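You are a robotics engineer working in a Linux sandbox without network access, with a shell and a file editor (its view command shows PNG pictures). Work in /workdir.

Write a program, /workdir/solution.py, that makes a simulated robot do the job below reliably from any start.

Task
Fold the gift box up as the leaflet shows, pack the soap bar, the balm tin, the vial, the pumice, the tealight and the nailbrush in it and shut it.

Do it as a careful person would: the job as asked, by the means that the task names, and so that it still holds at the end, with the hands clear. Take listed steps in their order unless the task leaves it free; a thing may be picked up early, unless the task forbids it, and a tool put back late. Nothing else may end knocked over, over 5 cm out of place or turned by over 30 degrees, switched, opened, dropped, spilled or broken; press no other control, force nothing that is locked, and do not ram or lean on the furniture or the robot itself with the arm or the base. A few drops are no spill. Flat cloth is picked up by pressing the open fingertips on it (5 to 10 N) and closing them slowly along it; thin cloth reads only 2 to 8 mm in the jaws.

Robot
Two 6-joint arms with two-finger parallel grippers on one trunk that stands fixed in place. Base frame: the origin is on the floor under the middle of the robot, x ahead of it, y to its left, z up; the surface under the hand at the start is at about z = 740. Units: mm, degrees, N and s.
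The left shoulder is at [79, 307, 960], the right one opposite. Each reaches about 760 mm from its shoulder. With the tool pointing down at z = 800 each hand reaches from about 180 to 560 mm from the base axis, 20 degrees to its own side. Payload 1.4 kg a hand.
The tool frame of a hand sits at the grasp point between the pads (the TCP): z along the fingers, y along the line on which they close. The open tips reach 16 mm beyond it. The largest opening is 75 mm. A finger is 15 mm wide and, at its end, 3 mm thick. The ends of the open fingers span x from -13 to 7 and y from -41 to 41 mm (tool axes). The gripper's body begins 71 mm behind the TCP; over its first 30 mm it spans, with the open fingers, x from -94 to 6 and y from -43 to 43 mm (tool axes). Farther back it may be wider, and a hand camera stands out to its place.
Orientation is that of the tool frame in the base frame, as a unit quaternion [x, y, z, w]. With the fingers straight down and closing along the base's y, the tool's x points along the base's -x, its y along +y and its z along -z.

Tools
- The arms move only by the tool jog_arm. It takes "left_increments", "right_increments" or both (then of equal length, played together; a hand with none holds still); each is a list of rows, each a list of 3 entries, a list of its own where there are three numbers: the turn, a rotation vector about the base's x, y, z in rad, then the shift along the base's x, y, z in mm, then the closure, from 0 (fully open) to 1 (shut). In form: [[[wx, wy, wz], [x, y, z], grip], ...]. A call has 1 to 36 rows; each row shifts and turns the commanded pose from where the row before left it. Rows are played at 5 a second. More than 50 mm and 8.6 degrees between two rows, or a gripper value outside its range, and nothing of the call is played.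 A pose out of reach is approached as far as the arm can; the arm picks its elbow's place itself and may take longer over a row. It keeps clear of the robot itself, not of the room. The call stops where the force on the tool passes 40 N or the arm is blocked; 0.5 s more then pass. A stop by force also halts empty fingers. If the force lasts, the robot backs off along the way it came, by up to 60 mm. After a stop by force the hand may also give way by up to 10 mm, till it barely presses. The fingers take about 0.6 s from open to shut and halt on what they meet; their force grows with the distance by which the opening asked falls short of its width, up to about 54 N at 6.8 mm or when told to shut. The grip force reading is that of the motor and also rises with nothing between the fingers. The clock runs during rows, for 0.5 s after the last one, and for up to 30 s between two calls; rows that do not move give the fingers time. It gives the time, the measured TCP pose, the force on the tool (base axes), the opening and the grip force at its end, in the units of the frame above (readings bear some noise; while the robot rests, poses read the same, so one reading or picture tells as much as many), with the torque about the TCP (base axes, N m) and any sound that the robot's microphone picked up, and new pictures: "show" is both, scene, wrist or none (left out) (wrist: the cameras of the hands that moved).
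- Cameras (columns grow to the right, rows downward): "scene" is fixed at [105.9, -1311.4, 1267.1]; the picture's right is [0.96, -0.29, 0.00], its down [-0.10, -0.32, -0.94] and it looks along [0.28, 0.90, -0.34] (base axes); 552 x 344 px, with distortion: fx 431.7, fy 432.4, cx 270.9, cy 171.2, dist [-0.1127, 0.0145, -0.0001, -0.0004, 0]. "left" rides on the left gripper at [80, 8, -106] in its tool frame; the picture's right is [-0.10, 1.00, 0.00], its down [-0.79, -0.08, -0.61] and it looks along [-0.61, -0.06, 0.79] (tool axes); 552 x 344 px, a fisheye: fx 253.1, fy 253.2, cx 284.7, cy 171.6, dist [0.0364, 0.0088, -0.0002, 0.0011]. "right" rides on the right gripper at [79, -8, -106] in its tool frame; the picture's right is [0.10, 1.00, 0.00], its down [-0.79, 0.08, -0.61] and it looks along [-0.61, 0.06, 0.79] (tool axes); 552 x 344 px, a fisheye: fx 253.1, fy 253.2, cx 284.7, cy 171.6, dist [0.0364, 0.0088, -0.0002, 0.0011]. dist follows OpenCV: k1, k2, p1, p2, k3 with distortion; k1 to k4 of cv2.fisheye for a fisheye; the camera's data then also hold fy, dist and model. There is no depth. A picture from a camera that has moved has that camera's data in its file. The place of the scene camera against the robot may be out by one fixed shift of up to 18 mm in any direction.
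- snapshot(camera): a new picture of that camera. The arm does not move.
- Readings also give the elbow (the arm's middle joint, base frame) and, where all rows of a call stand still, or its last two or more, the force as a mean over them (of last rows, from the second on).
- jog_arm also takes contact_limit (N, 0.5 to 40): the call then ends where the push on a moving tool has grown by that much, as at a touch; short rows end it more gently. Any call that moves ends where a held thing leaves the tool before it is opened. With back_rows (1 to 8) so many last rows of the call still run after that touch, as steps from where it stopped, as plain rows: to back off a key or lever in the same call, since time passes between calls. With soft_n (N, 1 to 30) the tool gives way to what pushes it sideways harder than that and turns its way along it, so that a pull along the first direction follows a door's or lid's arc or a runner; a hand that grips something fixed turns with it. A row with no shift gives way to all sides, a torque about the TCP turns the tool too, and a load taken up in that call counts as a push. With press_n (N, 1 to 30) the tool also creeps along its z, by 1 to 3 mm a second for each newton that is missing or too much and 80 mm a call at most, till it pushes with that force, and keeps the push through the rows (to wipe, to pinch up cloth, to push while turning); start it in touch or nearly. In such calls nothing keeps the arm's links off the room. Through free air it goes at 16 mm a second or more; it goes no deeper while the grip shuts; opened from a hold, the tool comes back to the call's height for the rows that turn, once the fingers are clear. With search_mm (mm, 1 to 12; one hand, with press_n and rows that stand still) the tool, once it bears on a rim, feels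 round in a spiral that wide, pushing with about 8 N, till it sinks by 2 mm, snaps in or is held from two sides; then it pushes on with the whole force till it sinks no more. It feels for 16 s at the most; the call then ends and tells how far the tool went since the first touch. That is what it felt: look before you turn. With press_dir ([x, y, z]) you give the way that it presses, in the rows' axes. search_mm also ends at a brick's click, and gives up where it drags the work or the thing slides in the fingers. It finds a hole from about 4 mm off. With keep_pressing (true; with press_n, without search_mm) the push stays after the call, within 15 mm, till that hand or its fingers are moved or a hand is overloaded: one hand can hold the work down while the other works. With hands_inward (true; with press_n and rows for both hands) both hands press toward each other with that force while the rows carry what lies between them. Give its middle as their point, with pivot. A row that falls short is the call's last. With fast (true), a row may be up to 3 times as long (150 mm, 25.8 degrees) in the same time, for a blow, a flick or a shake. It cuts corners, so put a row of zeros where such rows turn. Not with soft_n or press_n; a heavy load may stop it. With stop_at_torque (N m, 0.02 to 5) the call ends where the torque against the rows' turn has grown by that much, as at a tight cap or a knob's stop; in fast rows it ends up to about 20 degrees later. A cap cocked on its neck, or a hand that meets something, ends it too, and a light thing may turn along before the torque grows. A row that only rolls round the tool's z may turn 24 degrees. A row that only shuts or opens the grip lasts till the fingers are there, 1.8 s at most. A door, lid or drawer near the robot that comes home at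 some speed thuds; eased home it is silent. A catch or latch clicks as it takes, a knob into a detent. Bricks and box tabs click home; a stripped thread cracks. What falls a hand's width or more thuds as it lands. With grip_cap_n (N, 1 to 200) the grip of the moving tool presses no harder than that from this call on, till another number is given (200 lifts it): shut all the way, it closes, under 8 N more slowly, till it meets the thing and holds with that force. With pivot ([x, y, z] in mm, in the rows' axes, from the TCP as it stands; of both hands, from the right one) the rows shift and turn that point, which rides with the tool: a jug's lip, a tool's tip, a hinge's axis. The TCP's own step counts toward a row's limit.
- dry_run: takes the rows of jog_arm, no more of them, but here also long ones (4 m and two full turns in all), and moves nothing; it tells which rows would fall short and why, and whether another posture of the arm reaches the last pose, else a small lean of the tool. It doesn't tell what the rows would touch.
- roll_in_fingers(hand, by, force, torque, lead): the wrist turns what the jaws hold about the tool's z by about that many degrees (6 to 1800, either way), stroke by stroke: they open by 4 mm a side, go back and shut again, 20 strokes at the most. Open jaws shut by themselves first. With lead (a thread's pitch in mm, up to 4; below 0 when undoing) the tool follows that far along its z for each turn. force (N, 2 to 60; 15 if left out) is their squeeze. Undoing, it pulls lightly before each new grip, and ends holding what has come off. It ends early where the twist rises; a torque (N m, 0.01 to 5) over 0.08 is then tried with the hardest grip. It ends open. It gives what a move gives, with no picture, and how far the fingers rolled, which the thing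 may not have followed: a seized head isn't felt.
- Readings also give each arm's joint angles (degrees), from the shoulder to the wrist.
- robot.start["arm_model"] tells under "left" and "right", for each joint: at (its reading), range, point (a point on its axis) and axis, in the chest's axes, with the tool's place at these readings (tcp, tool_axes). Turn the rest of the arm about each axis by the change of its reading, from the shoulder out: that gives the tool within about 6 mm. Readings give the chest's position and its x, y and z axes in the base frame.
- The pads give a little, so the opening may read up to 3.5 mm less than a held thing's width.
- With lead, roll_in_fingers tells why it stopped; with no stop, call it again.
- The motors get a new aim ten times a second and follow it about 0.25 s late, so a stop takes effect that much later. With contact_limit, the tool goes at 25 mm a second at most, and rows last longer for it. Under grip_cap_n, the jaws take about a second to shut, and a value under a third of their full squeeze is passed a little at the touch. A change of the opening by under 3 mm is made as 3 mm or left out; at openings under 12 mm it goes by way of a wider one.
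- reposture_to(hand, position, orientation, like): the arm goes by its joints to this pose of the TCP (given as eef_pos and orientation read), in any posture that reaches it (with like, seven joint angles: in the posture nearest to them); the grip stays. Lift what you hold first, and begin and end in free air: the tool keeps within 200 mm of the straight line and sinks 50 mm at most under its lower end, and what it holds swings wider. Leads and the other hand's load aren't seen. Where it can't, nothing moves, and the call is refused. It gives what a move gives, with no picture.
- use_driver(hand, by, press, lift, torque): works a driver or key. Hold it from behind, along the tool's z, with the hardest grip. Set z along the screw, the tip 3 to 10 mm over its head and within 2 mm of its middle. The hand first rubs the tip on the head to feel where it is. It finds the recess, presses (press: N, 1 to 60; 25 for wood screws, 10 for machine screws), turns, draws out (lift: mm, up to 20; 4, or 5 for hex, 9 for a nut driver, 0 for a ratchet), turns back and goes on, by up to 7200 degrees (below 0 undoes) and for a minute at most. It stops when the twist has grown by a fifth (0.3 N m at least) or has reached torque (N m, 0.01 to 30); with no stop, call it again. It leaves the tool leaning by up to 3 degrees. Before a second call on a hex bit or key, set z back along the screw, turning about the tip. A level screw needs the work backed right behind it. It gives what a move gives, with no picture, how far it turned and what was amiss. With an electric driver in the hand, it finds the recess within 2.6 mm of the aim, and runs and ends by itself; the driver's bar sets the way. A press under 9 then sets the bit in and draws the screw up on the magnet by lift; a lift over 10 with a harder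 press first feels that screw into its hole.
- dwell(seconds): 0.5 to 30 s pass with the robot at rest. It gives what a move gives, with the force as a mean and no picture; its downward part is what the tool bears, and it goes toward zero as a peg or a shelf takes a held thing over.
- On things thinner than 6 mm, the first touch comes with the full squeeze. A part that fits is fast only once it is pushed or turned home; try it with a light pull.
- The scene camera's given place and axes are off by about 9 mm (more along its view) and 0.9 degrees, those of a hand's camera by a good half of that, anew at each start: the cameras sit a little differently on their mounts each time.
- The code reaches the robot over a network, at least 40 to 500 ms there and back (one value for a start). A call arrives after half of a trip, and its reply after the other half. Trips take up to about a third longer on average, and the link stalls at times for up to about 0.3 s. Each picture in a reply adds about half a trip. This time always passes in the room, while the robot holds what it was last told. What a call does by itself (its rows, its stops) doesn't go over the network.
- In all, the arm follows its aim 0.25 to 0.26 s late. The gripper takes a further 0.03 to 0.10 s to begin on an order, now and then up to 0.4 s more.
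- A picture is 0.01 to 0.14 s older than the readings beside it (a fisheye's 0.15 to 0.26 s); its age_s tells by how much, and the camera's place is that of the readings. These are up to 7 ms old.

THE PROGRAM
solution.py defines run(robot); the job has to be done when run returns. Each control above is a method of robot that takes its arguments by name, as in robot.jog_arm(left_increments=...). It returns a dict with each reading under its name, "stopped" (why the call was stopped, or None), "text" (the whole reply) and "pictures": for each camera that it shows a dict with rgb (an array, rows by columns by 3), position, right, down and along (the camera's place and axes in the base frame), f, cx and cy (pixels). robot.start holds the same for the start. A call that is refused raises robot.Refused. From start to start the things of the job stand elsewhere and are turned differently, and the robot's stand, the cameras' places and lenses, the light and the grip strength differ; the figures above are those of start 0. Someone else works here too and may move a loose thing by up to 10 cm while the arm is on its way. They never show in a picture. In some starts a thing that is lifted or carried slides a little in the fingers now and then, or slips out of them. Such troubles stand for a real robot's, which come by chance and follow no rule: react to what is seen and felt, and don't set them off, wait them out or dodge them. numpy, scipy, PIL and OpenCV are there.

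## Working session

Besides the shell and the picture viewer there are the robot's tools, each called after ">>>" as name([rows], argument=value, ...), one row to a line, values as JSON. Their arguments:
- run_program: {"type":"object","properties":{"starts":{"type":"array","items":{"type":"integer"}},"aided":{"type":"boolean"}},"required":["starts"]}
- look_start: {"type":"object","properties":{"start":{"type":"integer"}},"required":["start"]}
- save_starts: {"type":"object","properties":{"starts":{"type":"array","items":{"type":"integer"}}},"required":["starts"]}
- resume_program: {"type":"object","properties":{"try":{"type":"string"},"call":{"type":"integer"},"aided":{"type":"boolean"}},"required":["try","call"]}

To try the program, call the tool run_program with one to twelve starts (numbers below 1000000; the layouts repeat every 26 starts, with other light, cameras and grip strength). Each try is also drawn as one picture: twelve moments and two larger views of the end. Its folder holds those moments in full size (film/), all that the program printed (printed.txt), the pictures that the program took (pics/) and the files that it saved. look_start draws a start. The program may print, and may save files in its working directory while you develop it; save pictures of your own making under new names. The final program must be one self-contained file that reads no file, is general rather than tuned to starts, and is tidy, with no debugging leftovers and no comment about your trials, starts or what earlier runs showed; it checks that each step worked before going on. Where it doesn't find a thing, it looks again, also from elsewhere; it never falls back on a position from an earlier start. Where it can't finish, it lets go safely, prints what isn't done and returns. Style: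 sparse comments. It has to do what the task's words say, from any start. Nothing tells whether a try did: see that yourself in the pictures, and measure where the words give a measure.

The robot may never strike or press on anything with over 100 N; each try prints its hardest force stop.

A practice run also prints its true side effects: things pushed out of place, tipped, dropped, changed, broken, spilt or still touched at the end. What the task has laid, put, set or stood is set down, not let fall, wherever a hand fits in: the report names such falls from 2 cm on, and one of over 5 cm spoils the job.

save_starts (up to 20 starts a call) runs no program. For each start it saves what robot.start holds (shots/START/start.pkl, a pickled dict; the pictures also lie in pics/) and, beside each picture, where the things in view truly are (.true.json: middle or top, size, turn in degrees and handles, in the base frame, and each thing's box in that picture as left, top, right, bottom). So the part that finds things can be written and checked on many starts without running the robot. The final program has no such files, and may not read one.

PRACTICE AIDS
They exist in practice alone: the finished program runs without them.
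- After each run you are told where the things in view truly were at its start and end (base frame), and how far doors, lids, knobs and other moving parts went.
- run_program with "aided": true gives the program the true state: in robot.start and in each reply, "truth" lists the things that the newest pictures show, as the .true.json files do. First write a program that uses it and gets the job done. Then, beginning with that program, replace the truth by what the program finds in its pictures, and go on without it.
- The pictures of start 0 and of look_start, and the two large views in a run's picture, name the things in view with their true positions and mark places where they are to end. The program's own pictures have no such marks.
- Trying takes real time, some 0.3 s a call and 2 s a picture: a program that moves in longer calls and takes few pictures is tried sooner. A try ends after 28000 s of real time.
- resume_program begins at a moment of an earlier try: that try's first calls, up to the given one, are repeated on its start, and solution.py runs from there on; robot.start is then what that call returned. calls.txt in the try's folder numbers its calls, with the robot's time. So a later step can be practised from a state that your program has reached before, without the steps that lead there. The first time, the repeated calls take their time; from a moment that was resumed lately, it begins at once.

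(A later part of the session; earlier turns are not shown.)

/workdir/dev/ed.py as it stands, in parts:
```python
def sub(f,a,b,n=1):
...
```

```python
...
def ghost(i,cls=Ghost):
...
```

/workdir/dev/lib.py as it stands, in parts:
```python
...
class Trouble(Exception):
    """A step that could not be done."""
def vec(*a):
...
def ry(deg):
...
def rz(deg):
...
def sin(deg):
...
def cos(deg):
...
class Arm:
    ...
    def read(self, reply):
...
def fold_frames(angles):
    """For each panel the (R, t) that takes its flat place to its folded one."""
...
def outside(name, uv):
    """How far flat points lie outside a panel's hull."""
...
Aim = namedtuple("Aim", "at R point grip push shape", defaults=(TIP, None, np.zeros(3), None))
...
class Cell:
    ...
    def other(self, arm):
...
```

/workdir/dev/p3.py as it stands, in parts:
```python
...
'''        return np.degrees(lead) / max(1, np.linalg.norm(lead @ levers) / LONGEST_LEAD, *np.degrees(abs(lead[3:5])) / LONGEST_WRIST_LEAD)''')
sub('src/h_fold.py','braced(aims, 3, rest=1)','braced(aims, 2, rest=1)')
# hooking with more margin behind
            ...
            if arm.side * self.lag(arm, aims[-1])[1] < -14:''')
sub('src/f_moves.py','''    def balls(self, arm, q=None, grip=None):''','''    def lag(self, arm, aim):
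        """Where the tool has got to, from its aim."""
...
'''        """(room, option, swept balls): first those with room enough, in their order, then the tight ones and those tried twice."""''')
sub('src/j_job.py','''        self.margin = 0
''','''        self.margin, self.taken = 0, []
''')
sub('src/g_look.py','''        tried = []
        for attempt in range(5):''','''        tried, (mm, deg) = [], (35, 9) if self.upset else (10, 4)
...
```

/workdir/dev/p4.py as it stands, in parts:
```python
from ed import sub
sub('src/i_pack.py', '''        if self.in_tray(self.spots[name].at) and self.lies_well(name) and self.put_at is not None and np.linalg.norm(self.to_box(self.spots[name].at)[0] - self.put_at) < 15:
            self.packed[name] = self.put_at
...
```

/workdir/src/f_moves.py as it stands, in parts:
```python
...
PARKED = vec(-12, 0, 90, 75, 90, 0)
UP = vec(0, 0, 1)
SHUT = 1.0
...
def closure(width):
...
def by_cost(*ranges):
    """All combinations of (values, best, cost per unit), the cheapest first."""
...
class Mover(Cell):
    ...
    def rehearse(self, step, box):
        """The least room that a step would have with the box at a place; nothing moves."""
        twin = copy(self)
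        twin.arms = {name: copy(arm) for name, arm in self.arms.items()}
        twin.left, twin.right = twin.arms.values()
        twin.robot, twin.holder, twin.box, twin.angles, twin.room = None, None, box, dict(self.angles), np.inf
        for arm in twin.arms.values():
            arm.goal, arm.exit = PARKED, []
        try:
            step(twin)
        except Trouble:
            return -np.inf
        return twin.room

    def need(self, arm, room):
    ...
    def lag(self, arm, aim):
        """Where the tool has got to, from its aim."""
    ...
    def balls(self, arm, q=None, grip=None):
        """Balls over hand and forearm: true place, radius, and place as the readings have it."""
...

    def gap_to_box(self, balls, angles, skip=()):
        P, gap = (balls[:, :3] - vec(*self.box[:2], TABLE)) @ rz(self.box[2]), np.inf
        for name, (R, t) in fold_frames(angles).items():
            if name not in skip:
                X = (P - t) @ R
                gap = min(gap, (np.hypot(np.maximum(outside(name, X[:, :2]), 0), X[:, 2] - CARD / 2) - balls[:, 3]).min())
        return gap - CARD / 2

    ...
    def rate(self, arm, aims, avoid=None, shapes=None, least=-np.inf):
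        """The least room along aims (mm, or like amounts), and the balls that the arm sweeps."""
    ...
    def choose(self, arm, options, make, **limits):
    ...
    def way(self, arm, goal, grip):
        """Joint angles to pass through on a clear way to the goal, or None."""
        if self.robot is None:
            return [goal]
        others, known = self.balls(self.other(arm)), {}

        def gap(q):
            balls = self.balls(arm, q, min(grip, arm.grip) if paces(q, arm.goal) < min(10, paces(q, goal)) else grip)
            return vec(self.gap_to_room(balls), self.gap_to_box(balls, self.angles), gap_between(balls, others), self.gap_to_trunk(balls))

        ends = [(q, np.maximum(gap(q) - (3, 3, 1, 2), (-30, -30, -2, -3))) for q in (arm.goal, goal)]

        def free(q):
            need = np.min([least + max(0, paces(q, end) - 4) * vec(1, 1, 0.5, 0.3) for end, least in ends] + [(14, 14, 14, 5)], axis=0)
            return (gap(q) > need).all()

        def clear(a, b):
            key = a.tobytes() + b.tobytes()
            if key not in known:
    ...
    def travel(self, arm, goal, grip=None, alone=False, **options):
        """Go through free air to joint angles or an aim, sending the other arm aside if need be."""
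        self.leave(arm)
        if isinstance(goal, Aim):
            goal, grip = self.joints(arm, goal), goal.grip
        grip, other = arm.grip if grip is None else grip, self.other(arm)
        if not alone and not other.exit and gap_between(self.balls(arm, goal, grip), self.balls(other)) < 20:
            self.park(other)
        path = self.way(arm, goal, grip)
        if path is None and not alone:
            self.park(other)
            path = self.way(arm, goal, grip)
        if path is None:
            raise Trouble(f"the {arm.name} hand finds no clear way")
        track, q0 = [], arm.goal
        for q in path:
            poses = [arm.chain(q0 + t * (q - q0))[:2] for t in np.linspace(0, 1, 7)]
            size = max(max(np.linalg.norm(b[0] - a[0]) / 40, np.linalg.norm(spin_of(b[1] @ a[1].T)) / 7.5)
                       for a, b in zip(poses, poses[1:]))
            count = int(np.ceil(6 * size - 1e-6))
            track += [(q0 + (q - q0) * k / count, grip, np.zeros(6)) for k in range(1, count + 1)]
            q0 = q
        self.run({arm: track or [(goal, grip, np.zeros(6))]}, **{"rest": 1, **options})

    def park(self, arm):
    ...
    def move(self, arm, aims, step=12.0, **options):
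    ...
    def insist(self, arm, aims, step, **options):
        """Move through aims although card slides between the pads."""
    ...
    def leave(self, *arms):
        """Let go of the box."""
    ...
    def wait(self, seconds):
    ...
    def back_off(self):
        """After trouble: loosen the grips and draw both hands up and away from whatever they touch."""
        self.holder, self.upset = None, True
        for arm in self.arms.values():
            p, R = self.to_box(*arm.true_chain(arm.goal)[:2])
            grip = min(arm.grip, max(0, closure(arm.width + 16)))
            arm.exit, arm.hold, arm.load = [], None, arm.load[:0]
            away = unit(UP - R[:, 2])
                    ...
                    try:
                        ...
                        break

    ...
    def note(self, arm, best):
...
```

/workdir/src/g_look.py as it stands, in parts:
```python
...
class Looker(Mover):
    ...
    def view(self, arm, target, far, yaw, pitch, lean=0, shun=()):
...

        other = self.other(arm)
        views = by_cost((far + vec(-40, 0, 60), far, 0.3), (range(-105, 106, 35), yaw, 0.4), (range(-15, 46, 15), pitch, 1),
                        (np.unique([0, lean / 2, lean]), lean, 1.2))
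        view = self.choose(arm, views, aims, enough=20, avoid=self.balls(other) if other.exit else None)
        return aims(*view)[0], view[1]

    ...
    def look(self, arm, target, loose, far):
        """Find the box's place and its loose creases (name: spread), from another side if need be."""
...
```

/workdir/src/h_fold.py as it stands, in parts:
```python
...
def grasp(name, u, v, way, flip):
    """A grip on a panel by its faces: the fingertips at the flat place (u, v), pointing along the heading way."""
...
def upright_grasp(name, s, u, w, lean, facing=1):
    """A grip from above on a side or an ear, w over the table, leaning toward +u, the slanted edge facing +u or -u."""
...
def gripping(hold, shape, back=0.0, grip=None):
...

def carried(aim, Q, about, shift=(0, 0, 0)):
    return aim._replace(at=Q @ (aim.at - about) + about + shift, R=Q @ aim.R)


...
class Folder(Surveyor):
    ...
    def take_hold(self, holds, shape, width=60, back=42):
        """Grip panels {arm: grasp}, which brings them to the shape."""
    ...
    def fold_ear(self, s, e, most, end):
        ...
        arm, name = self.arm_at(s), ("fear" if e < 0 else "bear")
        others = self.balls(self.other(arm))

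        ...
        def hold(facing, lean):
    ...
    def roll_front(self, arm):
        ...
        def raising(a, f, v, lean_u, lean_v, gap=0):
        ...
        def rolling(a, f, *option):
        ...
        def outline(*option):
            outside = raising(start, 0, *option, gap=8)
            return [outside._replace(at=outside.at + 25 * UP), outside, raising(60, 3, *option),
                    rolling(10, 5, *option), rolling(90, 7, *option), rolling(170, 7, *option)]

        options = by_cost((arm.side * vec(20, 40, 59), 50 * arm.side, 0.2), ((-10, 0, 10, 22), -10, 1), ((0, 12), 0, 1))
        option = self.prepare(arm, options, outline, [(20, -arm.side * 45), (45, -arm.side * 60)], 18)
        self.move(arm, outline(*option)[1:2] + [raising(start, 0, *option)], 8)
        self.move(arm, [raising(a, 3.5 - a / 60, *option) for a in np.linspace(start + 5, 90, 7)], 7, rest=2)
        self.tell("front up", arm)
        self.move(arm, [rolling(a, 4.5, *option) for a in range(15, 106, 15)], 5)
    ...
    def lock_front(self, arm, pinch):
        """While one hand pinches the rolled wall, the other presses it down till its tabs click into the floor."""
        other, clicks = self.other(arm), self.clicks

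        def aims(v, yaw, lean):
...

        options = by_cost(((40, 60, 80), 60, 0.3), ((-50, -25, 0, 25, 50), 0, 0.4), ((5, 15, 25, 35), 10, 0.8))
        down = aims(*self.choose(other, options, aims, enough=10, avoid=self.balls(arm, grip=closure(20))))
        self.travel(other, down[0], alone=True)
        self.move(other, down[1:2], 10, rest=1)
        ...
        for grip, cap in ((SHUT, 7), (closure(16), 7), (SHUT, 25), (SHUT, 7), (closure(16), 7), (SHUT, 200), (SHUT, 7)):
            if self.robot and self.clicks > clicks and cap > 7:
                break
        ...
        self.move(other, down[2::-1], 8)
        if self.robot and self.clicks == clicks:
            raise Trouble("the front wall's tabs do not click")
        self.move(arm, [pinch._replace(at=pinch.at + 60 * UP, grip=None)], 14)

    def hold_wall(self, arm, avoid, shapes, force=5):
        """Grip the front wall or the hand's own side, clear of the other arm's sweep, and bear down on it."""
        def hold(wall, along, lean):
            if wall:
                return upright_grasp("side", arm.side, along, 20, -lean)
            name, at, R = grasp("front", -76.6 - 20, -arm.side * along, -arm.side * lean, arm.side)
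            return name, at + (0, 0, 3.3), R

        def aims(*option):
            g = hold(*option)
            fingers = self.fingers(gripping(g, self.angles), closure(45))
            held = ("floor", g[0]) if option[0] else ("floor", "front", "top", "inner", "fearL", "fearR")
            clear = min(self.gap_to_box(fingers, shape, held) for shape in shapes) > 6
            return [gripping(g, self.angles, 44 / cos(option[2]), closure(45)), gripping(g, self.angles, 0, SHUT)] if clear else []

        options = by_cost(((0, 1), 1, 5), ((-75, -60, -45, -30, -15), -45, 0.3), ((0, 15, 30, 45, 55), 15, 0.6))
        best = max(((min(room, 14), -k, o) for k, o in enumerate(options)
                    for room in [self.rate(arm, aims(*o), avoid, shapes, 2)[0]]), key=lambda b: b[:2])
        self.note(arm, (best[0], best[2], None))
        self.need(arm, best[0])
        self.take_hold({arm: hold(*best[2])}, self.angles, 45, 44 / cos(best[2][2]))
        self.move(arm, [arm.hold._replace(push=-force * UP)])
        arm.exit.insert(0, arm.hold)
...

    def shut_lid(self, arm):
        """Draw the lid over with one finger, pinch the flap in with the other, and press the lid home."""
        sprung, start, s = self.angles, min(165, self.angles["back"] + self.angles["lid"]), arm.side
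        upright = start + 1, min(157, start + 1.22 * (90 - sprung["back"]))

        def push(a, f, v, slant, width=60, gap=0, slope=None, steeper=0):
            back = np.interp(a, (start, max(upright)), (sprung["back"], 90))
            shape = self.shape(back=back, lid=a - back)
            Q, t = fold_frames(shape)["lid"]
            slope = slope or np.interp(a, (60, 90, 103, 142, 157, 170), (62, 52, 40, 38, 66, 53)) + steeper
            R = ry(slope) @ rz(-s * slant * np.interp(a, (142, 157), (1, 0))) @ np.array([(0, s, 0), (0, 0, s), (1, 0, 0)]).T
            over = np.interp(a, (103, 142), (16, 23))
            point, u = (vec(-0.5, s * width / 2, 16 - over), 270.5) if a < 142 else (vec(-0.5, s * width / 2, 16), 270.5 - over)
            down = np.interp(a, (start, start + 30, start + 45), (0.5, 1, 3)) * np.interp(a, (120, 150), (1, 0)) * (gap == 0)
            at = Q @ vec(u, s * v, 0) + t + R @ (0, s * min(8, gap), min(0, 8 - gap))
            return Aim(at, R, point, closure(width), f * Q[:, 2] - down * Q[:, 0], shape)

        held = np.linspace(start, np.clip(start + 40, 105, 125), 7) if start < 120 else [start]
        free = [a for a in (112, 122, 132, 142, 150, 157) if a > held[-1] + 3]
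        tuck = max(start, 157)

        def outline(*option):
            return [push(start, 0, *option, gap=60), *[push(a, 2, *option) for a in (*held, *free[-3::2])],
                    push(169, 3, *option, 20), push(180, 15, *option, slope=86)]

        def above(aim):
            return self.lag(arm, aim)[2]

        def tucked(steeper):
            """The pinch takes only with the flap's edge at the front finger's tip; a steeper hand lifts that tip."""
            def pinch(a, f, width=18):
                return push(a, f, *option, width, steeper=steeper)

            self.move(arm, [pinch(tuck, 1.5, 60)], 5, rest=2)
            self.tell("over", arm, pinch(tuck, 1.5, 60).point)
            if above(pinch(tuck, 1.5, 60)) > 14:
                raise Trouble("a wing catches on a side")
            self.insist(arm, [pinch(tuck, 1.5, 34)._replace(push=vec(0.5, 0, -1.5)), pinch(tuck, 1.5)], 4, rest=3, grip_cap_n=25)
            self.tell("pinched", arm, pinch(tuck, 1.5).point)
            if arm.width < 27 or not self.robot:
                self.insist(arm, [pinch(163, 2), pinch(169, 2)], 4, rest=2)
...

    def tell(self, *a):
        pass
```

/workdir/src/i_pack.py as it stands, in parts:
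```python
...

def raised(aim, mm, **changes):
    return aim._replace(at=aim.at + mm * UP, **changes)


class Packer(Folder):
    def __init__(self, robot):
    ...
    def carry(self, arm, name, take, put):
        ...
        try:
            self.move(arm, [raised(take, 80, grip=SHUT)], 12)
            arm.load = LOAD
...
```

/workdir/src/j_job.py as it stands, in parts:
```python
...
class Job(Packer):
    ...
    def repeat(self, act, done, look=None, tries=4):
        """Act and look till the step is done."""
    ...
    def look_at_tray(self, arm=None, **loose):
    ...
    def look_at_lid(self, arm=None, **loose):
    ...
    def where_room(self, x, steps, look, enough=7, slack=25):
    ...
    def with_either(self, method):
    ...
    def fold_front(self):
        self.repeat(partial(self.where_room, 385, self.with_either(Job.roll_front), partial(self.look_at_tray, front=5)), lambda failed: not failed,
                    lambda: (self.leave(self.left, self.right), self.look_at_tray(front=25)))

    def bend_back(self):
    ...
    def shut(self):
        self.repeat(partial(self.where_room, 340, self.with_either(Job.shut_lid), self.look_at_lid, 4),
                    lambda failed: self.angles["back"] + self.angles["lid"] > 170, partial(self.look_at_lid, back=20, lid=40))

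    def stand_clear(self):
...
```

```bash
cd /workdir; cat dev/ed.py dev/gr.py dev/ghost.py dev/t53.py; cat dev/e0.py
```

```text
def sub(f,a,b,n=1):
    f='/workdir/'+f
    s=open(f).read(); assert s.count(a)==n,(f,a,s.count(a))
    open(f,'w').write(s.replace(a,b))
"""ghost from a state file: gr.py state first last [python statement]"""
import sys; sys.path.insert(0,'/workdir/dev')
import v1, ghost, lib
from ghost import *
def from_state(path):
    s=v1.load(path); c=Ghost.__new__(Ghost); c.__dict__.update(s.__dict__); c.robot=object()
    for a in c.arms.values(): a.__class__=lib.Arm
    c.blocks={k:(lib.TRUNK if k=='trunk' else lib.Block(*b)) for k,b in c.blocks.items()}
    return c
if __name__=='__main__':
    c=from_state(sys.argv[1]); res='ok'; t=time.time()
    if len(sys.argv)>4: exec(sys.argv[4])
    try:
        for k,(n,f) in enumerate(STEPS.items()):
            if int(sys.argv[2])<=k<=int(sys.argv[3]): c.notes=c.notes+[f'|{k}']; f(c)
    except Trouble as e: res='FAIL '+str(e)
    print(res,f'cpu{time.time()-t:.0f}',' '.join(c.notes))
import os,sys,pickle,time,traceback; sys.path.insert(0,'/workdir/dev')
import numpy as np
from lib import *
import lib
np.set_printoptions(precision=0,suppress=True,linewidth=170)
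LAY=pickle.load(open('/workdir/dev/layouts.pkl','rb'))
class Rob:
    def __init__(s,i): s.start=pickle.load(open(f'/workdir/shots/{i}/start.pkl','rb'))
class Ghost(Job):
    rows=0; notes=[]; pics=0; verbose=False
    def play(self,tracks,rest=0,**o):
        n=max(len(t) for t in tracks.values())+rest; self.rows+=n+2.5
        for arm,t in tracks.items():
            if t: arm.goal,arm.grip,arm.bias=t[-1]; arm.q=arm.goal.copy(); arm.width=75*(1-arm.grip)
        return None
    def photograph(self,arm,goal=None):
        if goal is not None: self.travel(arm,goal,0.0,rest=2)
        self.pics+=1; self.shots=[Shot(arm,arm.q,None)]
    def glimpse_box(self,*a): pass
    def see_box(self,*a): return dict(share=1,count=100,spread=dict.fromkeys(CREASES,1))
    def expect(self,*a): pass
    def wait(self,s): self.rows+=5*s
    def lock_front(self,arm,pinch):
        r=self.robot; c=self.clicks
        try: super().lock_front(arm,pinch)
        except Trouble as e:
            if 'click' not in str(e): raise
            self.move(arm,[pinch._replace(at=pinch.at+60*UP,grip=None)],14)
    def carry(self,arm,name,take,put):
        super().carry(arm,name,take,put)
        d=heading(put.R[:,0])-heading(take.R[:,0]); s=self.spots[name]
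        self.set_spot(name,Spot(self.to_world(put.at)[0],s.turn+d,1))
    def spot_things(self,arm,pic,middle,reach):
        return [n for n,s in self.spots.items() if np.abs(s.at-middle)[:2].max()<reach]
    def slide_box(self,way):
        self.notes=self.notes+[f"slide{way[-1]}"]; super().slide_box(way)
    def tell(self,tag,*a):
        if self.robot and tag.startswith('TROUBLE'): self.notes=self.notes+['!'+tag[8:50]]
        if self.robot and self.verbose and tag.startswith('reh'): print(tag)
    def note(self,arm,b):
        if self.robot: self.notes=self.notes+[f"{arm.name[0]}{b[0]:.0f}"]
def ghost(i,cls=Ghost):
    c=cls(Rob(i)); L=pickle.loads(pickle.dumps(LAY[i%26])); G=np.array(eval(os.environ.get('GAUGE','0,0')),float)
    L['shirt']=L['shirt']+G
    for x in [L['box'],*L['boards'],*L['items'].values()]: x[:2]+=G
    c.box=L['box'].copy()
    c.boards=[Block(b[:2],b[2],BOARD,748) for b in L['boards']]
    at=L['shirt']+(198+146,-590)
    c.blocks.update(enumerate(c.boards+[Block(at,0,vec(146,250),TABLE+45),Block(at,0,vec(121,225),TABLE+120)]+[Block(p,0,vec(h,h),TABLE+z) for p in (L['shirt'],L['shirt']+(12,-1134)) for h,z in ((80,45),(55,120))]))
    for n,it in L['items'].items(): c.set_spot([k for k in THINGS if n in k or k in n][0],Spot(vec(*it[:2],748),it[2],1))
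    return c
def survey(starts=range(26),first=1,last=99,cls=Ghost):
    for i in starts:
        c=ghost(i,cls); t=time.time(); b0=c.box.copy(); res='ok'
        try:
            for k,(n,f) in enumerate(STEPS.items()):
                if first<=k<=last: c.notes=c.notes+[f'|{k}']; t1=time.time(); f(c); c.notes=c.notes+[f'({time.time()-t1:.0f}s)']*(time.time()-t1>20)
        except Trouble as e: res='FAIL '+str(e)
        print(i,b0,res,f'{c.rows/5:.0f}s p{c.pics} cpu{time.time()-t:.0f}',' '.join(c.notes).replace('.','').replace('  ',' '),flush=True)
if __name__=='__main__': survey([int(a) for a in sys.argv[1:]])
import sys,glob,re; sys.path.insert(0,'/workdir/dev')
from gr import *
np.set_printoptions(precision=1,suppress=True,linewidth=200)
def load_takes(p):
    out=[]
    with open(p,'rb') as f:
        while True:
            try: out.append(pickle.load(f))
            except EOFError: return out
for run in sys.argv[1:]:
    c=from_state(run+'/03.state')
    tr=Ghost.travel
    def travel(self,arm,goal,grip=None,alone=False,**o):
        if self.robot and self.angles['inner']==90 and alone:
            q=self.joints(arm,goal); ob=self.balls(self.other(arm))
            path=[arm.goal]+self.way(arm,q,goal.grip)
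            print(run[-8:],arm.name,'goal',goal.at,q,'gaps',np.array([gap_between(self.balls(arm,a+(b-a)*t,1.0),ob) for a,b in zip(path,path[1:]) for t in np.linspace(0,1,int(paces(a,b)/2)+2)[1:]])[-14:], self.taken[-1])
        return tr(self,arm,goal,grip,alone,**o)
    c.travel=lambda *a,**k: travel(c,*a,**k)
    c.robot=object()
    try: Job.roll_front(c,c.arm_at(c.near_first()[0]))
    except Trouble as e: print(e)
```

```bash
cd /workdir/dev; cat > p79.py <<'EOF'
from ed import sub
import re
F='src/h_fold.py'
s=open('/workdir/'+F).read()
i=s.index('    def shut_lid(self, arm):'); j=s.index('    def tell(self, *a):')
new='''    def shut_lid(self, arm):
        """Draw the lid over with one finger, pinch the flap in with the other, and press the lid home."""
        sprung, start, s = self.angles, min(165, self.angles["back"] + self.angles["lid"]), arm.side
        upright = max(start + 1, min(157, start + 1.22 * (90 - sprung["back"])))

        def push(a, f, v, slant, least, width=72, gap=0, slope=None):
            """The rear finger on the lid, which has turned by a in all; the fingers point down at a slope."""
            back = np.interp(a, (start, upright), (sprung["back"], 90))
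            shape = self.shape(back=back, lid=a - back)
            Q, t = fold_frames(shape)["lid"]
            slope = max(least, slope) if slope else np.interp(a, (60, 90, 103, 142, 157), (62, 52, 40, 38, 85))
            R = ry(slope) @ rz(-s * slant * np.interp(a, (142, 157), (1, 0))) @ np.array([(0, s, 0), (0, 0, s), (1, 0, 0)]).T
            over = np.interp(a, (103, 142), (16, 28))
            point, u = (vec(-0.5, s * width / 2, 16 - over), 270.5) if a < 142 else (vec(-0.5, s * width / 2, 16), 270.5 - over)
            down = np.interp(a, (start, start + 30, start + 45), (0.5, 1, 3)) * np.interp(a, (120, 150), (1, 0)) * (gap == 0)
            at = Q @ vec(u, s * v, 0) + t + R @ (0, s * min(8, gap), min(0, 8 - gap))
            return Aim(at, R, point, closure(width), f * Q[:, 2] - down * Q[:, 0], shape)

        def pinch(a, flap, f, *option):
            """Both fingertips equally far from the flap's crease, so that neither has to slide."""
            slope = max(option[2], 270 - a - flap / 2)
            return push(a, f, *option, 27 * sin(flap) / sin(flap + a + slope - 270), slope=slope)._replace(push=-f * UP)

        held = np.linspace(start, 105, 7) if start < 95 else [start]
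        free = [a for a in (112, 122, 132, 142, 150) if a > held[-1] + 3]

        def outline(*option):
            return [push(start, 0, *option, gap=60), *[push(a, 2, *option) for a in (*held, *free[-2:], 157)],
                    pinch(169, 127, 3, *option), push(180, 15, *option, 60)]

        def above(aim):
            return self.lag(arm, aim)[2]

        def tucked(flap):
            over = push(157, 1.5, *option)
            self.insist(arm, [over], 5, rest=2)
            self.tell("over", arm, over.point)
            if above(over) > 14:
                raise Trouble("a wing catches on a side")
            aims = [pinch(157, a, 1.8, *option) for a in (55, 75, 95, flap)] + [pinch(a, flap, 2.2, *option) for a in (163, 169)]
            self.insist(arm, aims[:4], 4, rest=1, grip_cap_n=25)
            self.tell("pinched", arm, aims[3].point)
            self.insist(arm, aims[4:], 4, rest=2)
            self.tell("low", arm, aims[-1].point)
            if above(aims[-1]) < 7:
                return True
            self.insist(arm, [pinch(155, flap, 1, *option)], 5)

        option = self.choose(arm, by_cost(((15, 30, 45), 35, 0.3), ((0, 15, 30), 15, 0.5), ((42, 47, 52), 44, 1)), outline)
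        aims = outline(*option)
        self.note(arm, (self.rate(arm, aims)[0], option, None))
        self.travel(arm, aims[0])
        if len(held) > 1:
            self.hold_wall(self.other(arm), self.rate(arm, aims[:len(held) + 1])[1], [aims[1].shape, aims[len(held)].shape])
        self.move(arm, [push(start, 0, *option, gap=8)], 9)
        self.move(arm, [push(start, 0, *option)], 4, rest=1)
        self.tell("on", arm, aims[1].point)
        self.move(arm, [push(a, min(1.5, (a - start) / 15), *option) for a in held], 7, rest=1)
        self.tell("drawn", arm, aims[len(held)].point)
        try:
            self.angles = aims[len(held)].shape
            self.park(self.other(arm))
        finally:
            self.angles = sprung
        if free:
            self.move(arm, [push(a, 1.8, *option) for a in free], 5)
        if start < 165 and not any(map(tucked, (115, 127, 137))):
            raise Trouble("the flap catches on the front wall")
        for a, f, width, slope, most in ((170, 2.5, 40, 66, 12), (171, 2.5, 60, 85, 12), (176, 3, 60, 85, 8), (180, 5, 60, 85, 3), (180, 14, 60, 85, 8)):
            aim = push(a, f, *option, width, slope=slope)
            self.insist(arm, [aim], 5, rest=2, grip_cap_n=200)
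            self.tell(f"{a} {f} {above(aim):.0f}", arm, aim.point)
            if above(aim) > (most if start < 165 else 12):
                raise Trouble("the lid does not go down")
        self.wait(12)
        self.move(arm, [push(180, 0, *option, 60, gap) for gap in (0, 20, 70)], 5)
        self.angles = self.shape(back=90, lid=90)
        self.tell("off", arm, aim.point)

'''
open('/workdir/'+F,'w').write(s[:i]+new+s[j:])

# hold_wall
sub(F,'''        def hold(wall, along, lean):
            if wall:
                return upright_grasp("side", arm.side, along, 20, -lean)
            name, at, R = grasp("front", -76.6 - 20, -arm.side * along, -arm.side * lean, arm.side)
            return name, at + (0, 0, 3.3), R

        def aims(*option):
            g = hold(*option)
            fingers = self.fingers(gripping(g, self.angles), closure(45))
            held = ("floor", g[0]) if option[0] else ("floor", "front", "top", "inner", "fearL", "fearR")
            clear = min(self.gap_to_box(fingers, shape, held) for shape in shapes) > 6
            return [gripping(g, self.angles, 44 / cos(option[2]), closure(45)), gripping(g, self.angles, 0, SHUT)] if clear else []

        options = by_cost(((0, 1), 1, 5), ((-75, -60, -45, -30, -15), -45, 0.3), ((0, 15, 30, 45, 55), 15, 0.6))
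        best = max(((min(room, 14), -k, o) for k, o in enumerate(options)
                    for room in [self.rate(arm, aims(*o), avoid, shapes, 2)[0]]), key=lambda b: b[:2])
        self.note(arm, (best[0], best[2], None))
        self.need(arm, best[0])
        self.take_hold({arm: hold(*best[2])}, self.angles, 45, 44 / cos(best[2][2]))
''','''        def hold(side, along, lean, w):
            """The grasp, and how far back along the fingers its approach begins."""
            if side:
                return upright_grasp("side", arm.side, along, w, -lean), (64 - w) / cos(lean)
            name, at, R = grasp("front", -76.6 - w, -arm.side * along, -arm.side * lean, arm.side)
            return (name, at + (0, 0, 3.3), R), (64 - w) / cos(lean)

        def aims(*option):
            g, back = hold(*option)
            fingers = self.fingers(gripping(g, self.angles), closure(45))
            held = ("floor", g[0]) if option[0] else ("floor", "front", "top", "inner", "fearL", "fearR")
            clear = min(self.gap_to_box(fingers, shape, held) for shape in shapes) > 6
            return [gripping(g, self.angles, back, closure(45)), gripping(g, self.angles, 0, SHUT)] if clear else []

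        options = by_cost(((0, 1), 1, 5), ((-75, -60, -45, -30, -15), -45, 0.3), ((0, 15, 30, 45, 55, 60), 15, 0.6), ((20, 33), 20, 1.5))
        option = self.choose(arm, options, aims, enough=12, avoid=avoid, shapes=shapes)
        self.note(arm, (self.rate(arm, aims(*option), avoid, shapes)[0], option, None))
        g, back = hold(*option)
        self.take_hold({arm: g}, self.angles, 45, back)
''')

# roll_front retry, lock_front
sub(F,'''            outside = raising(start, 0, *option, gap=8)
            return [outside._replace(at=outside.at + 25 * UP), outside, raising(60, 3, *option),
                    rolling(10, 5, *option), rolling(90, 7, *option), rolling(170, 7, *option)]
''','''            first = [raising(start, 0, *option, gap=8), raising(60, 3, *option)] if start < 80 else [rolling(10, 0, *option)]
            return [raised(first[0], 25), *first, rolling(10, 5, *option), rolling(90, 7, *option), rolling(170, 7, *option)]
''')
sub(F,'''        self.move(arm, outline(*option)[1:2] + [raising(start, 0, *option)], 8)
        self.move(arm, [raising(a, 3.5 - a / 60, *option) for a in np.linspace(start + 5, 90, 7)], 7, rest=2)
''','''        if start < 80:
            self.move(arm, [raising(start, 0, *option, gap) for gap in (8, 0)], 8)
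            self.move(arm, [raising(a, 3.5 - a / 60, *option) for a in np.linspace(start + 5, 90, 7)], 7, rest=2)
''')
sub(F,"        other, clicks = self.other(arm), self.clicks\n","        other = self.other(arm)\n")
sub(F,'''        options = by_cost(((40, 60, 80), 60, 0.3), ((-50, -25, 0, 25, 50), 0, 0.4), ((5, 15, 25, 35), 10, 0.8))
        down = aims(*self.choose(other, options, aims, enough=10, avoid=self.balls(arm, grip=closure(20))))
''','''        options = by_cost(((60, 80, 92), 60, 0.3), ((-50, -25, 0, 25, 50), 0, 0.4), ((5, 15, 25, 35), 10, 0.8))
        option = self.choose(other, options, aims, enough=16, avoid=self.bulk(arm, closure(20)))
        self.note(other, (self.rate(other, aims(*option), self.bulk(arm, closure(20)))[0], option, None))
        down = aims(*option)
''')
sub(F,"if self.robot and self.clicks > clicks and cap > 7:","if self.clicks > 1 and cap > 7:")
sub(F,'''        if self.robot and self.clicks == clicks:
            raise Trouble("the front wall's tabs do not click")
        self.move(arm, [pinch._replace(at=pinch.at + 60 * UP, grip=None)], 14)
''','''        self.move(arm, [raised(pinch, 60, grip=None)], 14)
''')
sub(F,"others = self.balls(self.other(arm))","others = self.bulk(self.other(arm))")
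sub('src/i_pack.py','''def raised(aim, mm, **changes):
    return aim._replace(at=aim.at + mm * UP, **changes)


''','')
sub(F,'''def carried(aim, Q, about''','''def raised(aim, mm, **changes):
    return aim._replace(at=aim.at + mm * UP, **changes)


def carried(aim, Q, about''')
sub('src/i_pack.py',"self.move(arm, [raised(take, 80, grip=SHUT)], 12)","self.move(arm, [raised(take, 60, grip=SHUT)], 12)")

M='src/f_moves.py'
sub(M,"            arm.goal, arm.exit = PARKED, []\n","            arm.goal, arm.q, arm.exit = PARKED, PARKED, []\n")
sub(M,'''    def gap_to_box(self, balls''','''    def bulk(self, arm, grip=None):
        """The balls of an arm at rest, both where it is sent and where it has got to."""
        return np.r_[self.balls(arm, arm.goal, grip), self.balls(arm, arm.q, grip)]

    def gap_to_box(self, balls''')
sub(M,"others, known = self.balls(self.other(arm)), {}","others, known = self.bulk(self.other(arm)), {}")
sub(M,"ends = [(q, np.maximum(gap(q) - (3, 3, 1, 2), (-30, -30, -2, -3))) for q in (arm.goal, goal)]",
      "ends = [(q, np.maximum(g - (3, 3, np.clip(g[2] - 2, 0.2, 1), 2), (-30, -30, -6, -3))) for q in (arm.goal, goal) for g in [gap(q)]]")
sub(M,"self.balls(arm, goal, grip), self.balls(other)) < 20","self.balls(arm, goal, grip), self.bulk(other)) < 20")
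sub(M,"grip = min(arm.grip, max(0, closure(arm.width + 16)))","grip = min(arm.grip, max(0, closure(arm.width + 16))) if arm.width > 0.8 else arm.grip")
sub('src/g_look.py',"avoid=self.balls(other) if other.exit","avoid=self.bulk(other) if other.exit")

J='src/j_job.py'
sub(J,'''        self.repeat(partial(self.where_room, 385, self.with_either(Job.roll_front), partial(self.look_at_tray, front=5)), lambda failed: not failed,
                    lambda: (self.leave(self.left, self.right), self.look_at_tray(front=25)))
''','''        def look():
            self.leave(self.left, self.right)
            self.look_at_tray(front=25)

        self.clicks = 0
        self.repeat(partial(self.where_room, 385, self.with_either(Job.roll_front), partial(self.look_at_tray, front=5)),
                    lambda failed: self.clicks, look)
''')
sub(J,'''        self.repeat(partial(self.where_room, 340, self.with_either(Job.shut_lid), self.look_at_lid, 4),
                    lambda failed: self.angles["back"] + self.angles["lid"] > 170, partial(self.look_at_lid, back=20, lid=40))
''','''        def turned():
            return self.angles["back"] + self.angles["lid"]

        def act():
            if self.taken and turned() < 140:
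                self.look_at_lid(flap=30)
                if self.angles["flap"] < 55:
                    self.where_room(340, self.with_either(Job.bend_flap), self.look_at_lid)
                    self.look_at_lid(back=20, lid=20, flap=15)
            self.where_room(340, self.with_either(Job.shut_lid), self.look_at_lid, 4)

        self.repeat(act, lambda failed: turned() > 170 and not failed, partial(self.look_at_lid, back=35, lid=35), 5)
''')
sub('dev/ghost.py','''        r=self.robot; c=self.clicks
        try: super().lock_front(arm,pinch)
        except Trouble as e:
            if 'click' not in str(e): raise
            self.move(arm,[pinch._replace(at=pinch.at+60*UP,grip=None)],14)
''','''        super().lock_front(arm,pinch); self.clicks=2
''')
EOF
python p79.py && cd .. && python dev/build.py dev/e0.py && grep -n "self.balls(" src/*.py | cut -c1-170; cat dev/e0.py; export OMP_NUM_THREADS=1; (for s in 312 315 317 319 320 321; do echo -n "$s "; python dev/gr.py runs/078_start$s/00.state 1 10; done > tmp/g1.txt 2>&1 &) ; for s in 325 328 329 330 334 336; do echo -n "$s "; python dev/gr.py runs/078_start$s/00.state 1 10; done; sleep 5; cat tmp/g1.txt
```

```text
src/f_moves.py:169:        return np.r_[self.balls(arm, arm.goal, grip), self.balls(arm, arm.q, grip)]
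src/f_moves.py:201:            balls = self.balls(arm, q, grip)
src/f_moves.py:203:            swept += [balls[9:], self.balls(arm, q + lead, grip)[FINGERS:] if aim.push.any() else balls[-1:]]
src/f_moves.py:239:            balls = self.balls(arm, q, min(grip, arm.grip) if paces(q, arm.goal) < min(10, paces(q, goal)) else grip)
src/f_moves.py:271:        if not alone and not other.exit and gap_between(self.balls(arm, goal, grip), self.bulk(other)) < 20:
src/f_moves.py:345:                if self.gap_to_box(self.balls(arm), self.angles) < 25 or p[2] < 170:

325 ok cpu72 |1 r12 r0 l11 l0 |2 slide[350.   0.   0.] l12 l12 r147 r12 l146 slide[380.   0.   0.] l12 l12 r86 r148 r12 l81 l148 |3 l12 |4 r11 l18 |5 l12 |6 slide[340.   0.   0.] l12 r22 l24 |7 r8 l23 l9 r10 |8 r39 l14 |9 r12 r10 r7 l12 l10 l12 l12 |10 l15 r13
328 ok cpu43 |1 r10 r0 l12 l0 |2 slide[350.   0.   0.] l12 l12 r147 r12 l146 slide[375.   0.   0.] l12 l12 r86 r148 r12 l76 l148 |3 l12 |4 r13 l19 |5 l12 |6 slide[340.   0.   0.] l12 r22 l24 |7 r8 l15 l8 r19 |8 r39 l14 |9 r12 r12 r10 l12 l12 l10 |10 r20 l14
329 ok cpu75 |1 r11 r0 l13 l0 |2 slide[350.  10.   0.] l12 l12 r147 r12 l154 slide[380.   0.   0.] l12 l12 r86 r148 r12 l81 l148 |3 l12 |4 r13 l24 |5 l12 |6 slide[340.   0.   0.] l12 r19 l23 |7 r8 l18 l8 r24 |8 r39 l14 |9 r12 r12 r10 l12 l10 l12 |10 r22 l13
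330 ok cpu57 |1 r13 r0 l12 l0 |2 slide[350. -20.   0.] l12 l12 r142 r153 r12 l146 slide[370.   0.   0.] l12 l12 r86 r148 r12 l81 l148 |3 l12 |4 r16 l18 |5 l12 |6 slide[340.   0.   0.] l12 r22 l12 |7 r8 l12 l9 r15 |8 r39 l14 |9 r12 r12 r10 l12 l10 l8 |10 r20 l13
334 ok cpu45 |1 r11 r0 l11 l0 |2 slide[350.   0.   0.] l12 l12 r151 r12 l141 l152 slide[380. -10.   0.] l12 l12 r76 r148 r12 l81 l148 |3 l12 |4 r11 l18 |5 l12 |6 slide[340.   0.   0.] l12 r23 l24 |7 r8 l21 l8 r11 |8 r34 l14 |9 r12 r10 r12 l12 l12 l11 |10 r18 l17
336 ok cpu47 |1 r11 r0 l15 l0 |2 slide[350. -50.   0.] l12 l12 r142 r153 r12 l154 slide[380. -50.   0.] l12 l12 r91 r148 r12 l76 l148 |3 l12 |4 r15 l25 |5 l12 |6 slide[340. -40.  -5.] l12 r23 l23 |7 r8 l17 l8 r14 |8 r32 l14 |9 r12 r10 r11 l12 l10 l7 |10 r22 l18
312 ok cpu53 |1 r11 r0 l15 l0 |2 slide[350. -40.  -5.] l12 l12 r152 r12 l152 slide[375. -40.  -5.] l12 l12 r81 r148 r12 l81 l148 |3 l12 |4 r13 l23 |5 l12 |6 slide[340. -10.   0.] l12 r22 l24 |7 r8 l16 l8 r15 |8 r39 l14 |9 r12 r10 r12 l9 l12 l12 l9 |10 r15 l19
315 ok cpu45 |1 r10 r0 l10 l0 |2 slide[350.   0.   0.] l12 l12 r152 r12 l152 slide[380.   0.   0.] l12 l12 r81 r148 r12 l81 l148 |3 l12 |4 r11 l24 |5 l12 |6 slide[340.   0.   0.] l12 r16 l22 |7 r8 l18 l8 r18 |8 r38 l14 |9 r12 r10 r12 l8 l12 l12 |10 r16 l13
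317 ok cpu46 |1 r11 r0 l15 l0 |2 slide[350.   0.   0.] l12 l12 r146 r12 l147 slide[375.   0.   0.] l12 l12 r81 r148 r12 l81 l148 |3 l12 |4 r11 l16 |5 l12 |6 slide[340.   0.   0.] l12 r17 l23 |7 r8 l23 l8 r11 |8 r35 l14 |9 r12 r10 r12 l12 l10 l12 |10 r14 l23
319 ok cpu80 |1 r11 r0 l8 l0 |2 slide[350.   0.   0.] l12 l12 r146 r12 l146 l12 r76 r146 r12 l76 l145 |3 l12 |4 r11 l18 |5 l12 |6 slide[340.   0.   0.] l12 r22 l24 |7 r9 l10 l9 r9 |8 r30 l14 |9 r12 r12 r10 l12 l12 l10 |10 r16 l9
320 ok cpu53 |1 r11 r0 l13 l0 |2 slide[350. -30.   0.] l12 l12 r147 r12 l146 slide[375. -30.   0.] l12 l12 r86 r148 r12 l76 l148 |3 l12 |4 r16 l24 |5 l12 |6 slide[340. -30.   0.] l12 r22 l24 |7 r9 l13 l8 r23 |8 r39 l15 |9 r12 r10 r12 l12 l10 l7 |10 r15 l21
321 
```

>>> run_program(starts=[339,340,342,344,348,349,350,352,353,357,358,359], aided=true)

```text
start 339: the program ran to its end; ended at 1318 s after 536 calls; force stops 0; side effects: none; picture: runs/079_start339/film.png
truly, at the start (base frame, mm): gift box middle [362.0, -56.0, 741.0], turned -97.0 degrees; soap bar middle [357.0, 182.0, 757.0], turned -96.0 degrees; gift box inside top [364.0, -56.0, 743.0], turned -97.0 degrees; balm tin middle [440.0, 167.0, 757.0], turned -110.0 degrees; vial middle [524.0, 151.0, 757.0], turned -103.0 degrees; pumice middle [339.0, -346.0, 757.0], turned 59.0 degrees; tealight middle [418.0, -379.0, 756.0], turned 67.0 degrees; nailbrush middle [496.0, -413.0, 757.0], turned 73.0 degrees; gift box right side middle [347.0, -186.0, 741.0], turned to 0.0 degrees (shut 90.0, open 0.0); gift box right front ear middle [245.0, -174.0, 741.0], turned to -0.0 degrees (shut 90.0, open 0.0); gift box right back ear middle [447.0, -198.0, 741.0], turned to 0.0 degrees (shut 90.0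, open 0.0); gift box front wall middle [262.0, -44.0, 741.0], turned to -0.0 degrees (shut 90.0, open 0.0); yellow t-shirt middle [492.0, 481.0, 773.0], its own corners (two of the hem, then the upper outer ends) [[507.0, 525.0, 741.0], [512.0, 470.0, 741.0], [511.0, 382.0, 741.0], [441.0, 526.0, 741.0]], the middle of its top edge [490.0, 451.0, 797.0], 19% lying open; gift box back wall middle [463.0, -68.0, 741.0], turned to -0.0 degrees (shut 90.0, open 0.0); gift box wall top middle [234.0, -41.0, 741.0], turned to -0.0 degrees (shut 90.0, open 0.0); brush board middle [418.0, -379.0, 744.0], turned 67.0 degrees
truly, at the end (base frame, mm): gift box middle [332.0, -14.0, 741.0], turned -95.0 degrees; soap bar middle [301.0, -7.0, 752.0], turned 174.0 degrees; gift box inside top [334.0, -14.0, 743.0], turned -95.0 degrees; balm tin middle [300.0, 51.0, 752.0], turned 9.0 degrees; vial middle [359.0, 43.0, 752.0], turned 174.0 degrees; pumice middle [358.0, -21.0, 752.0], turned -5.0 degrees; tealight middle [291.0, -70.0, 751.0], turned -174.0 degrees; nailbrush middle [345.0, -77.0, 752.0], turned -5.0 degrees; brush board middle [418.0, -379.0, 744.0], turned 67.0 degrees; yellow t-shirt middle [492.0, 481.0, 773.0], its own corners (two of the hem, then the upper outer ends) [[507.0, 525.0, 741.0], [512.0, 470.0, 741.0], [511.0, 382.0, 741.0], [441.0, 526.0, 741.0]], the middle of its top edge [490.0, 451.0, 797.0], 19% lying open; soap board middle [441.0, 166.0, 744.0], turned -100.0 degrees; gift box right side middle [323.0, -120.0, 766.0], turned to 89.5 degrees (shut 90.0, open 0.0); gift box right lid wing middle [325.0, -117.0, 768.0], turned to 87.9 degrees (shut 90.0, open 0.0); gift box left side middle [342.0, 92.0, 766.0], turned to 89.6 degrees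 (shut 90.0, open 0.0); gift box left lid wing middle [344.0, 88.0, 768.0], turned to 87.9 degrees (shut 90.0, open 0.0); gift box right back ear middle [398.0, -100.0, 766.0], turned to 90.7 degrees (shut 90.0, open 0.0)
truly, parts that move: gift box right side turns from 90 (shut) to 0 (open) degrees: 0 at the start, 0 to 158.4 on the way, 89.5 at the end; gift box right front ear turns from 90 (shut) to 0 (open) degrees: -0 at the start, -70.4 to 147.4 on the way, 89.6 at the end; gift box right back ear turns from 90 (shut) to 0 (open) degrees: 0 at the start, -70.4 to 153.3 on the way, 90.7 at the end; gift box front wall turns from 90 (shut) to 0 (open) degrees: -0 at the start, -0 to 90.6 on the way, 89.4 at the end; gift box back wall turns from 90 (shut) to 0 (open) degrees: -0 at the start, -0.1 to 90.4 on the way, 90.4 at the end; gift box wall top turns from 90 (shut) to 0 (open) degrees: -0 at the start, -0 to 98.3 on the way, 85.7 at the end; gift box left front ear turns from 90 (shut) to 0 (open) degrees: -0 at the start, -29.4 to 146.3 on the way, 89.6 at the end; gift box inner wall turns from 90 (shut) to 0 (open) degrees: -0 at the start, -0 to 109.7 on the way, 93.4 at the end
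0:c58t113 1:c110t244 2:c197t473 3:c212t514 4:c247t600 5:c261t639 6:c291t724 7:c331t840 8:c354t911 9:c505t1229 10:c535t1314

start 340: the program ran to its end; ended at 1325 s after 537 calls; force stops 0; side effects: none; picture: runs/079_start340/film.png
truly, at the start (base frame, mm): gift box middle [376.0, -50.0, 741.0], turned -102.0 degrees; soap bar middle [376.0, 200.0, 757.0], turned -36.0 degrees; gift box inside top [377.0, -50.0, 743.0], turned -102.0 degrees; balm tin middle [430.0, 266.0, 757.0], turned -50.0 degrees; vial middle [485.0, 331.0, 757.0], turned -43.0 degrees; pumice middle [357.0, -364.0, 757.0], turned 76.0 degrees; tealight middle [442.0, -373.0, 756.0], turned 84.0 degrees; nailbrush middle [526.0, -381.0, 757.0], turned 90.0 degrees; yellow t-shirt middle [492.0, 531.0, 773.0], its own corners (two of the hem, then the upper outer ends) [[507.0, 575.0, 741.0], [512.0, 520.0, 741.0], [511.0, 432.0, 741.0], [441.0, 576.0, 741.0]], the middle of its top edge [490.0, 501.0, 797.0], 19% lying open; muslin middle [505.0, -603.0, 754.0], its own corners [[494.0, -533.0, 741.0], [440.0, -578.0, 741.0], [534.0, -641.0, 767.0], [579.0, -571.0, 741.0]], 22% lying open; soap board middle [430.0, 266.0, 744.0], turned -40.0 degrees; brush board middle [442.0, -373.0, 744.0], turned 84.0 degrees; gift box left front ear middle [301.0, 99.0, 741.0], turned to -0.0 degrees (shut 90.0, open 0.0); gift box right side middle [349.0, -178.0, 741.0], turned to 0.0 degrees (shut 90.0, open 0.0); gift box right back ear middle [448.0, -198.0, 741.0], turned to 0.0 degrees (shut 90.0, open 0.0)
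truly, at the end (base frame, mm): gift box middle [332.0, 0.0, 741.0], turned -89.0 degrees; gift box inside top [334.0, 0.0, 743.0], turned -89.0 degrees; brush board middle [442.0, -373.0, 744.0], turned 84.0 degrees; soap board middle [430.0, 266.0, 744.0], turned -40.0 degrees; yellow t-shirt middle [492.0, 531.0, 773.0], its own corners (two of the hem, then the upper outer ends) [[507.0, 575.0, 741.0], [512.0, 520.0, 741.0], [511.0, 432.0, 741.0], [441.0, 576.0, 741.0]], the middle of its top edge [490.0, 501.0, 797.0], 19% lying open; gift box left lid wing middle [334.0, 103.0, 772.0], turned to 87.8 degrees (shut 90.0, open 0.0); gift box left side middle [330.0, 106.0, 766.0], turned to 89.7 degrees (shut 90.0, open 0.0); gift box right lid wing middle [338.0, -103.0, 772.0], turned to 87.8 degrees (shut 90.0, open 0.0); gift box right side middle [334.0, -107.0, 766.0], turned to 89.7 degrees (shut 90.0, open 0.0); gift box right front ear middle [260.0, -79.0, 766.0], turned to 89.6 degrees (shut 90.0, open 0.0); muslin middle [505.0, -603.0, 754.0], its own corners [[494.0, -533.0, 741.0], [440.0, -578.0, 741.0], [534.0, -641.0, 767.0], [579.0, -571.0, 741.0]], 22% lying open; gift box lid middle [339.0, 0.0, 791.0], turned to 92.4 degrees (shut 90.0, open 0.0); gift box wall top middle [258.0, -2.0, 791.0], turned to 81.3 degrees (shut 90.0, open 0.0)
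truly, parts that move: gift box left front ear turns from 90 (shut) to 0 (open) degrees: -0 at the start, -29.6 to 147.8 on the way, 89.6 at the end; gift box right side turns from 90 (shut) to 0 (open) degrees: 0 at the start, 0 to 157 on the way, 89.7 at the end; gift box right back ear turns from 90 (shut) to 0 (open) degrees: 0 at the start, -65.3 to 150.3 on the way, 88 at the end; gift box left side turns from 90 (shut) to 0 (open) degrees: 0 at the start, 0 to 147.2 on the way, 89.7 at the end; gift box wall top turns from 90 (shut) to 0 (open) degrees: -0 at the start, -0 to 98.2 on the way, 81.3 at the end; gift box inner wall turns from 90 (shut) to 0 (open) degrees: -0 at the start, -0 to 110.3 on the way, 97.7 at the end; gift box front wall turns from 90 (shut) to 0 (open) degrees: -0 at the start, -0 to 90.6 on the way, 89.5 at the end; gift box left back ear turns from 90 (shut) to 0 (open) degrees: 0 at the start, -29.5 to 154.2 on the way, 89.4 at the end
0:c55t110 1:c104t241 2:c211t512 3:c226t552 4:c258t623 5:c272t662 6:c303t748 7:c343t868 8:c365t939 9:c507t1236 10:c536t1320

start 342: the program ran to its end; ended at 1357 s after 571 calls; force stops 0; side effects: none; picture: runs/079_start342/film.png
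truly, at the start (base frame, mm): gift box middle [337.0, 56.0, 741.0], turned -73.0 degrees; soap bar middle [533.0, 353.0, 757.0], turned 101.0 degrees; gift box inside top [338.0, 56.0, 743.0], turned -73.0 degrees; balm tin middle [448.0, 341.0, 757.0], turned 87.0 degrees; vial middle [364.0, 331.0, 757.0], turned 94.0 degrees; pumice middle [552.0, -221.0, 757.0], turned -53.0 degrees; tealight middle [492.0, -281.0, 756.0], turned -45.0 degrees; nailbrush middle [432.0, -341.0, 757.0], turned -39.0 degrees; yellow t-shirt middle [492.0, 631.0, 773.0], its own corners (two of the hem, then the upper outer ends) [[507.0, 675.0, 741.0], [512.0, 620.0, 741.0], [511.0, 532.0, 741.0], [441.0, 676.0, 741.0]], the middle of its top edge [490.0, 601.0, 797.0], 19% lying open; soap board middle [448.0, 341.0, 744.0], turned 97.0 degrees; muslin middle [505.0, -503.0, 754.0], its own corners [[494.0, -433.0, 741.0], [440.0, -478.0, 741.0], [534.0, -541.0, 767.0], [579.0, -471.0, 741.0]], 22% lying open; brush board middle [492.0, -281.0, 744.0], turned -45.0 degrees; gift box left back ear middle [395.0, 210.0, 741.0], turned to 0.0 degrees (shut 90.0, open 0.0); gift box right front ear middle [276.0, -99.0, 741.0], turned to -0.0 degrees (shut 90.0, open 0.0); gift box left side middle [299.0, 181.0, 741.0], turned to 0.0 degrees (shut 90.0, open 0.0); gift box left lid wing middle [494.0, 229.0, 741.0], turned to 0.0 degrees (shut 90.0, open 0.0)
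truly, at the end (base frame, mm): gift box middle [334.0, 1.0, 741.0], turned -92.0 degrees; gift box inside top [336.0, 1.0, 743.0], turned -92.0 degrees; nailbrush middle [301.0, -56.0, 752.0], turned -3.0 degrees; soap board middle [448.0, 341.0, 744.0], turned 97.0 degrees; brush board middle [492.0, -281.0, 744.0], turned -45.0 degrees; muslin middle [505.0, -503.0, 754.0], its own corners [[494.0, -433.0, 741.0], [440.0, -478.0, 741.0], [534.0, -541.0, 767.0], [579.0, -471.0, 741.0]], 22% lying open; gift box right lid wing middle [334.0, -102.0, 772.0], turned to 87.8 degrees (shut 90.0, open 0.0); gift box right side middle [330.0, -106.0, 766.0], turned to 89.6 degrees (shut 90.0, open 0.0); gift box left lid wing middle [342.0, 104.0, 772.0], turned to 87.8 degrees (shut 90.0, open 0.0); gift box left side middle [338.0, 108.0, 766.0], turned to 89.6 degrees (shut 90.0, open 0.0); gift box right front ear middle [258.0, -74.0, 766.0], turned to 89.6 degrees (shut 90.0, open 0.0); yellow t-shirt middle [492.0, 631.0, 773.0], its own corners (two of the hem, then the upper outer ends) [[507.0, 675.0, 741.0], [512.0, 620.0, 741.0], [511.0, 532.0, 741.0], [441.0, 676.0, 741.0]], the middle of its top edge [490.0, 601.0, 797.0], 19% lying open; gift box lid middle [341.0, 1.0, 791.0], turned to 92.2 degrees (shut 90.0, open 0.0); gift box wall top middle [261.0, 4.0, 791.0], turned to 83.0 degrees (shut 90.0, open 0.0)
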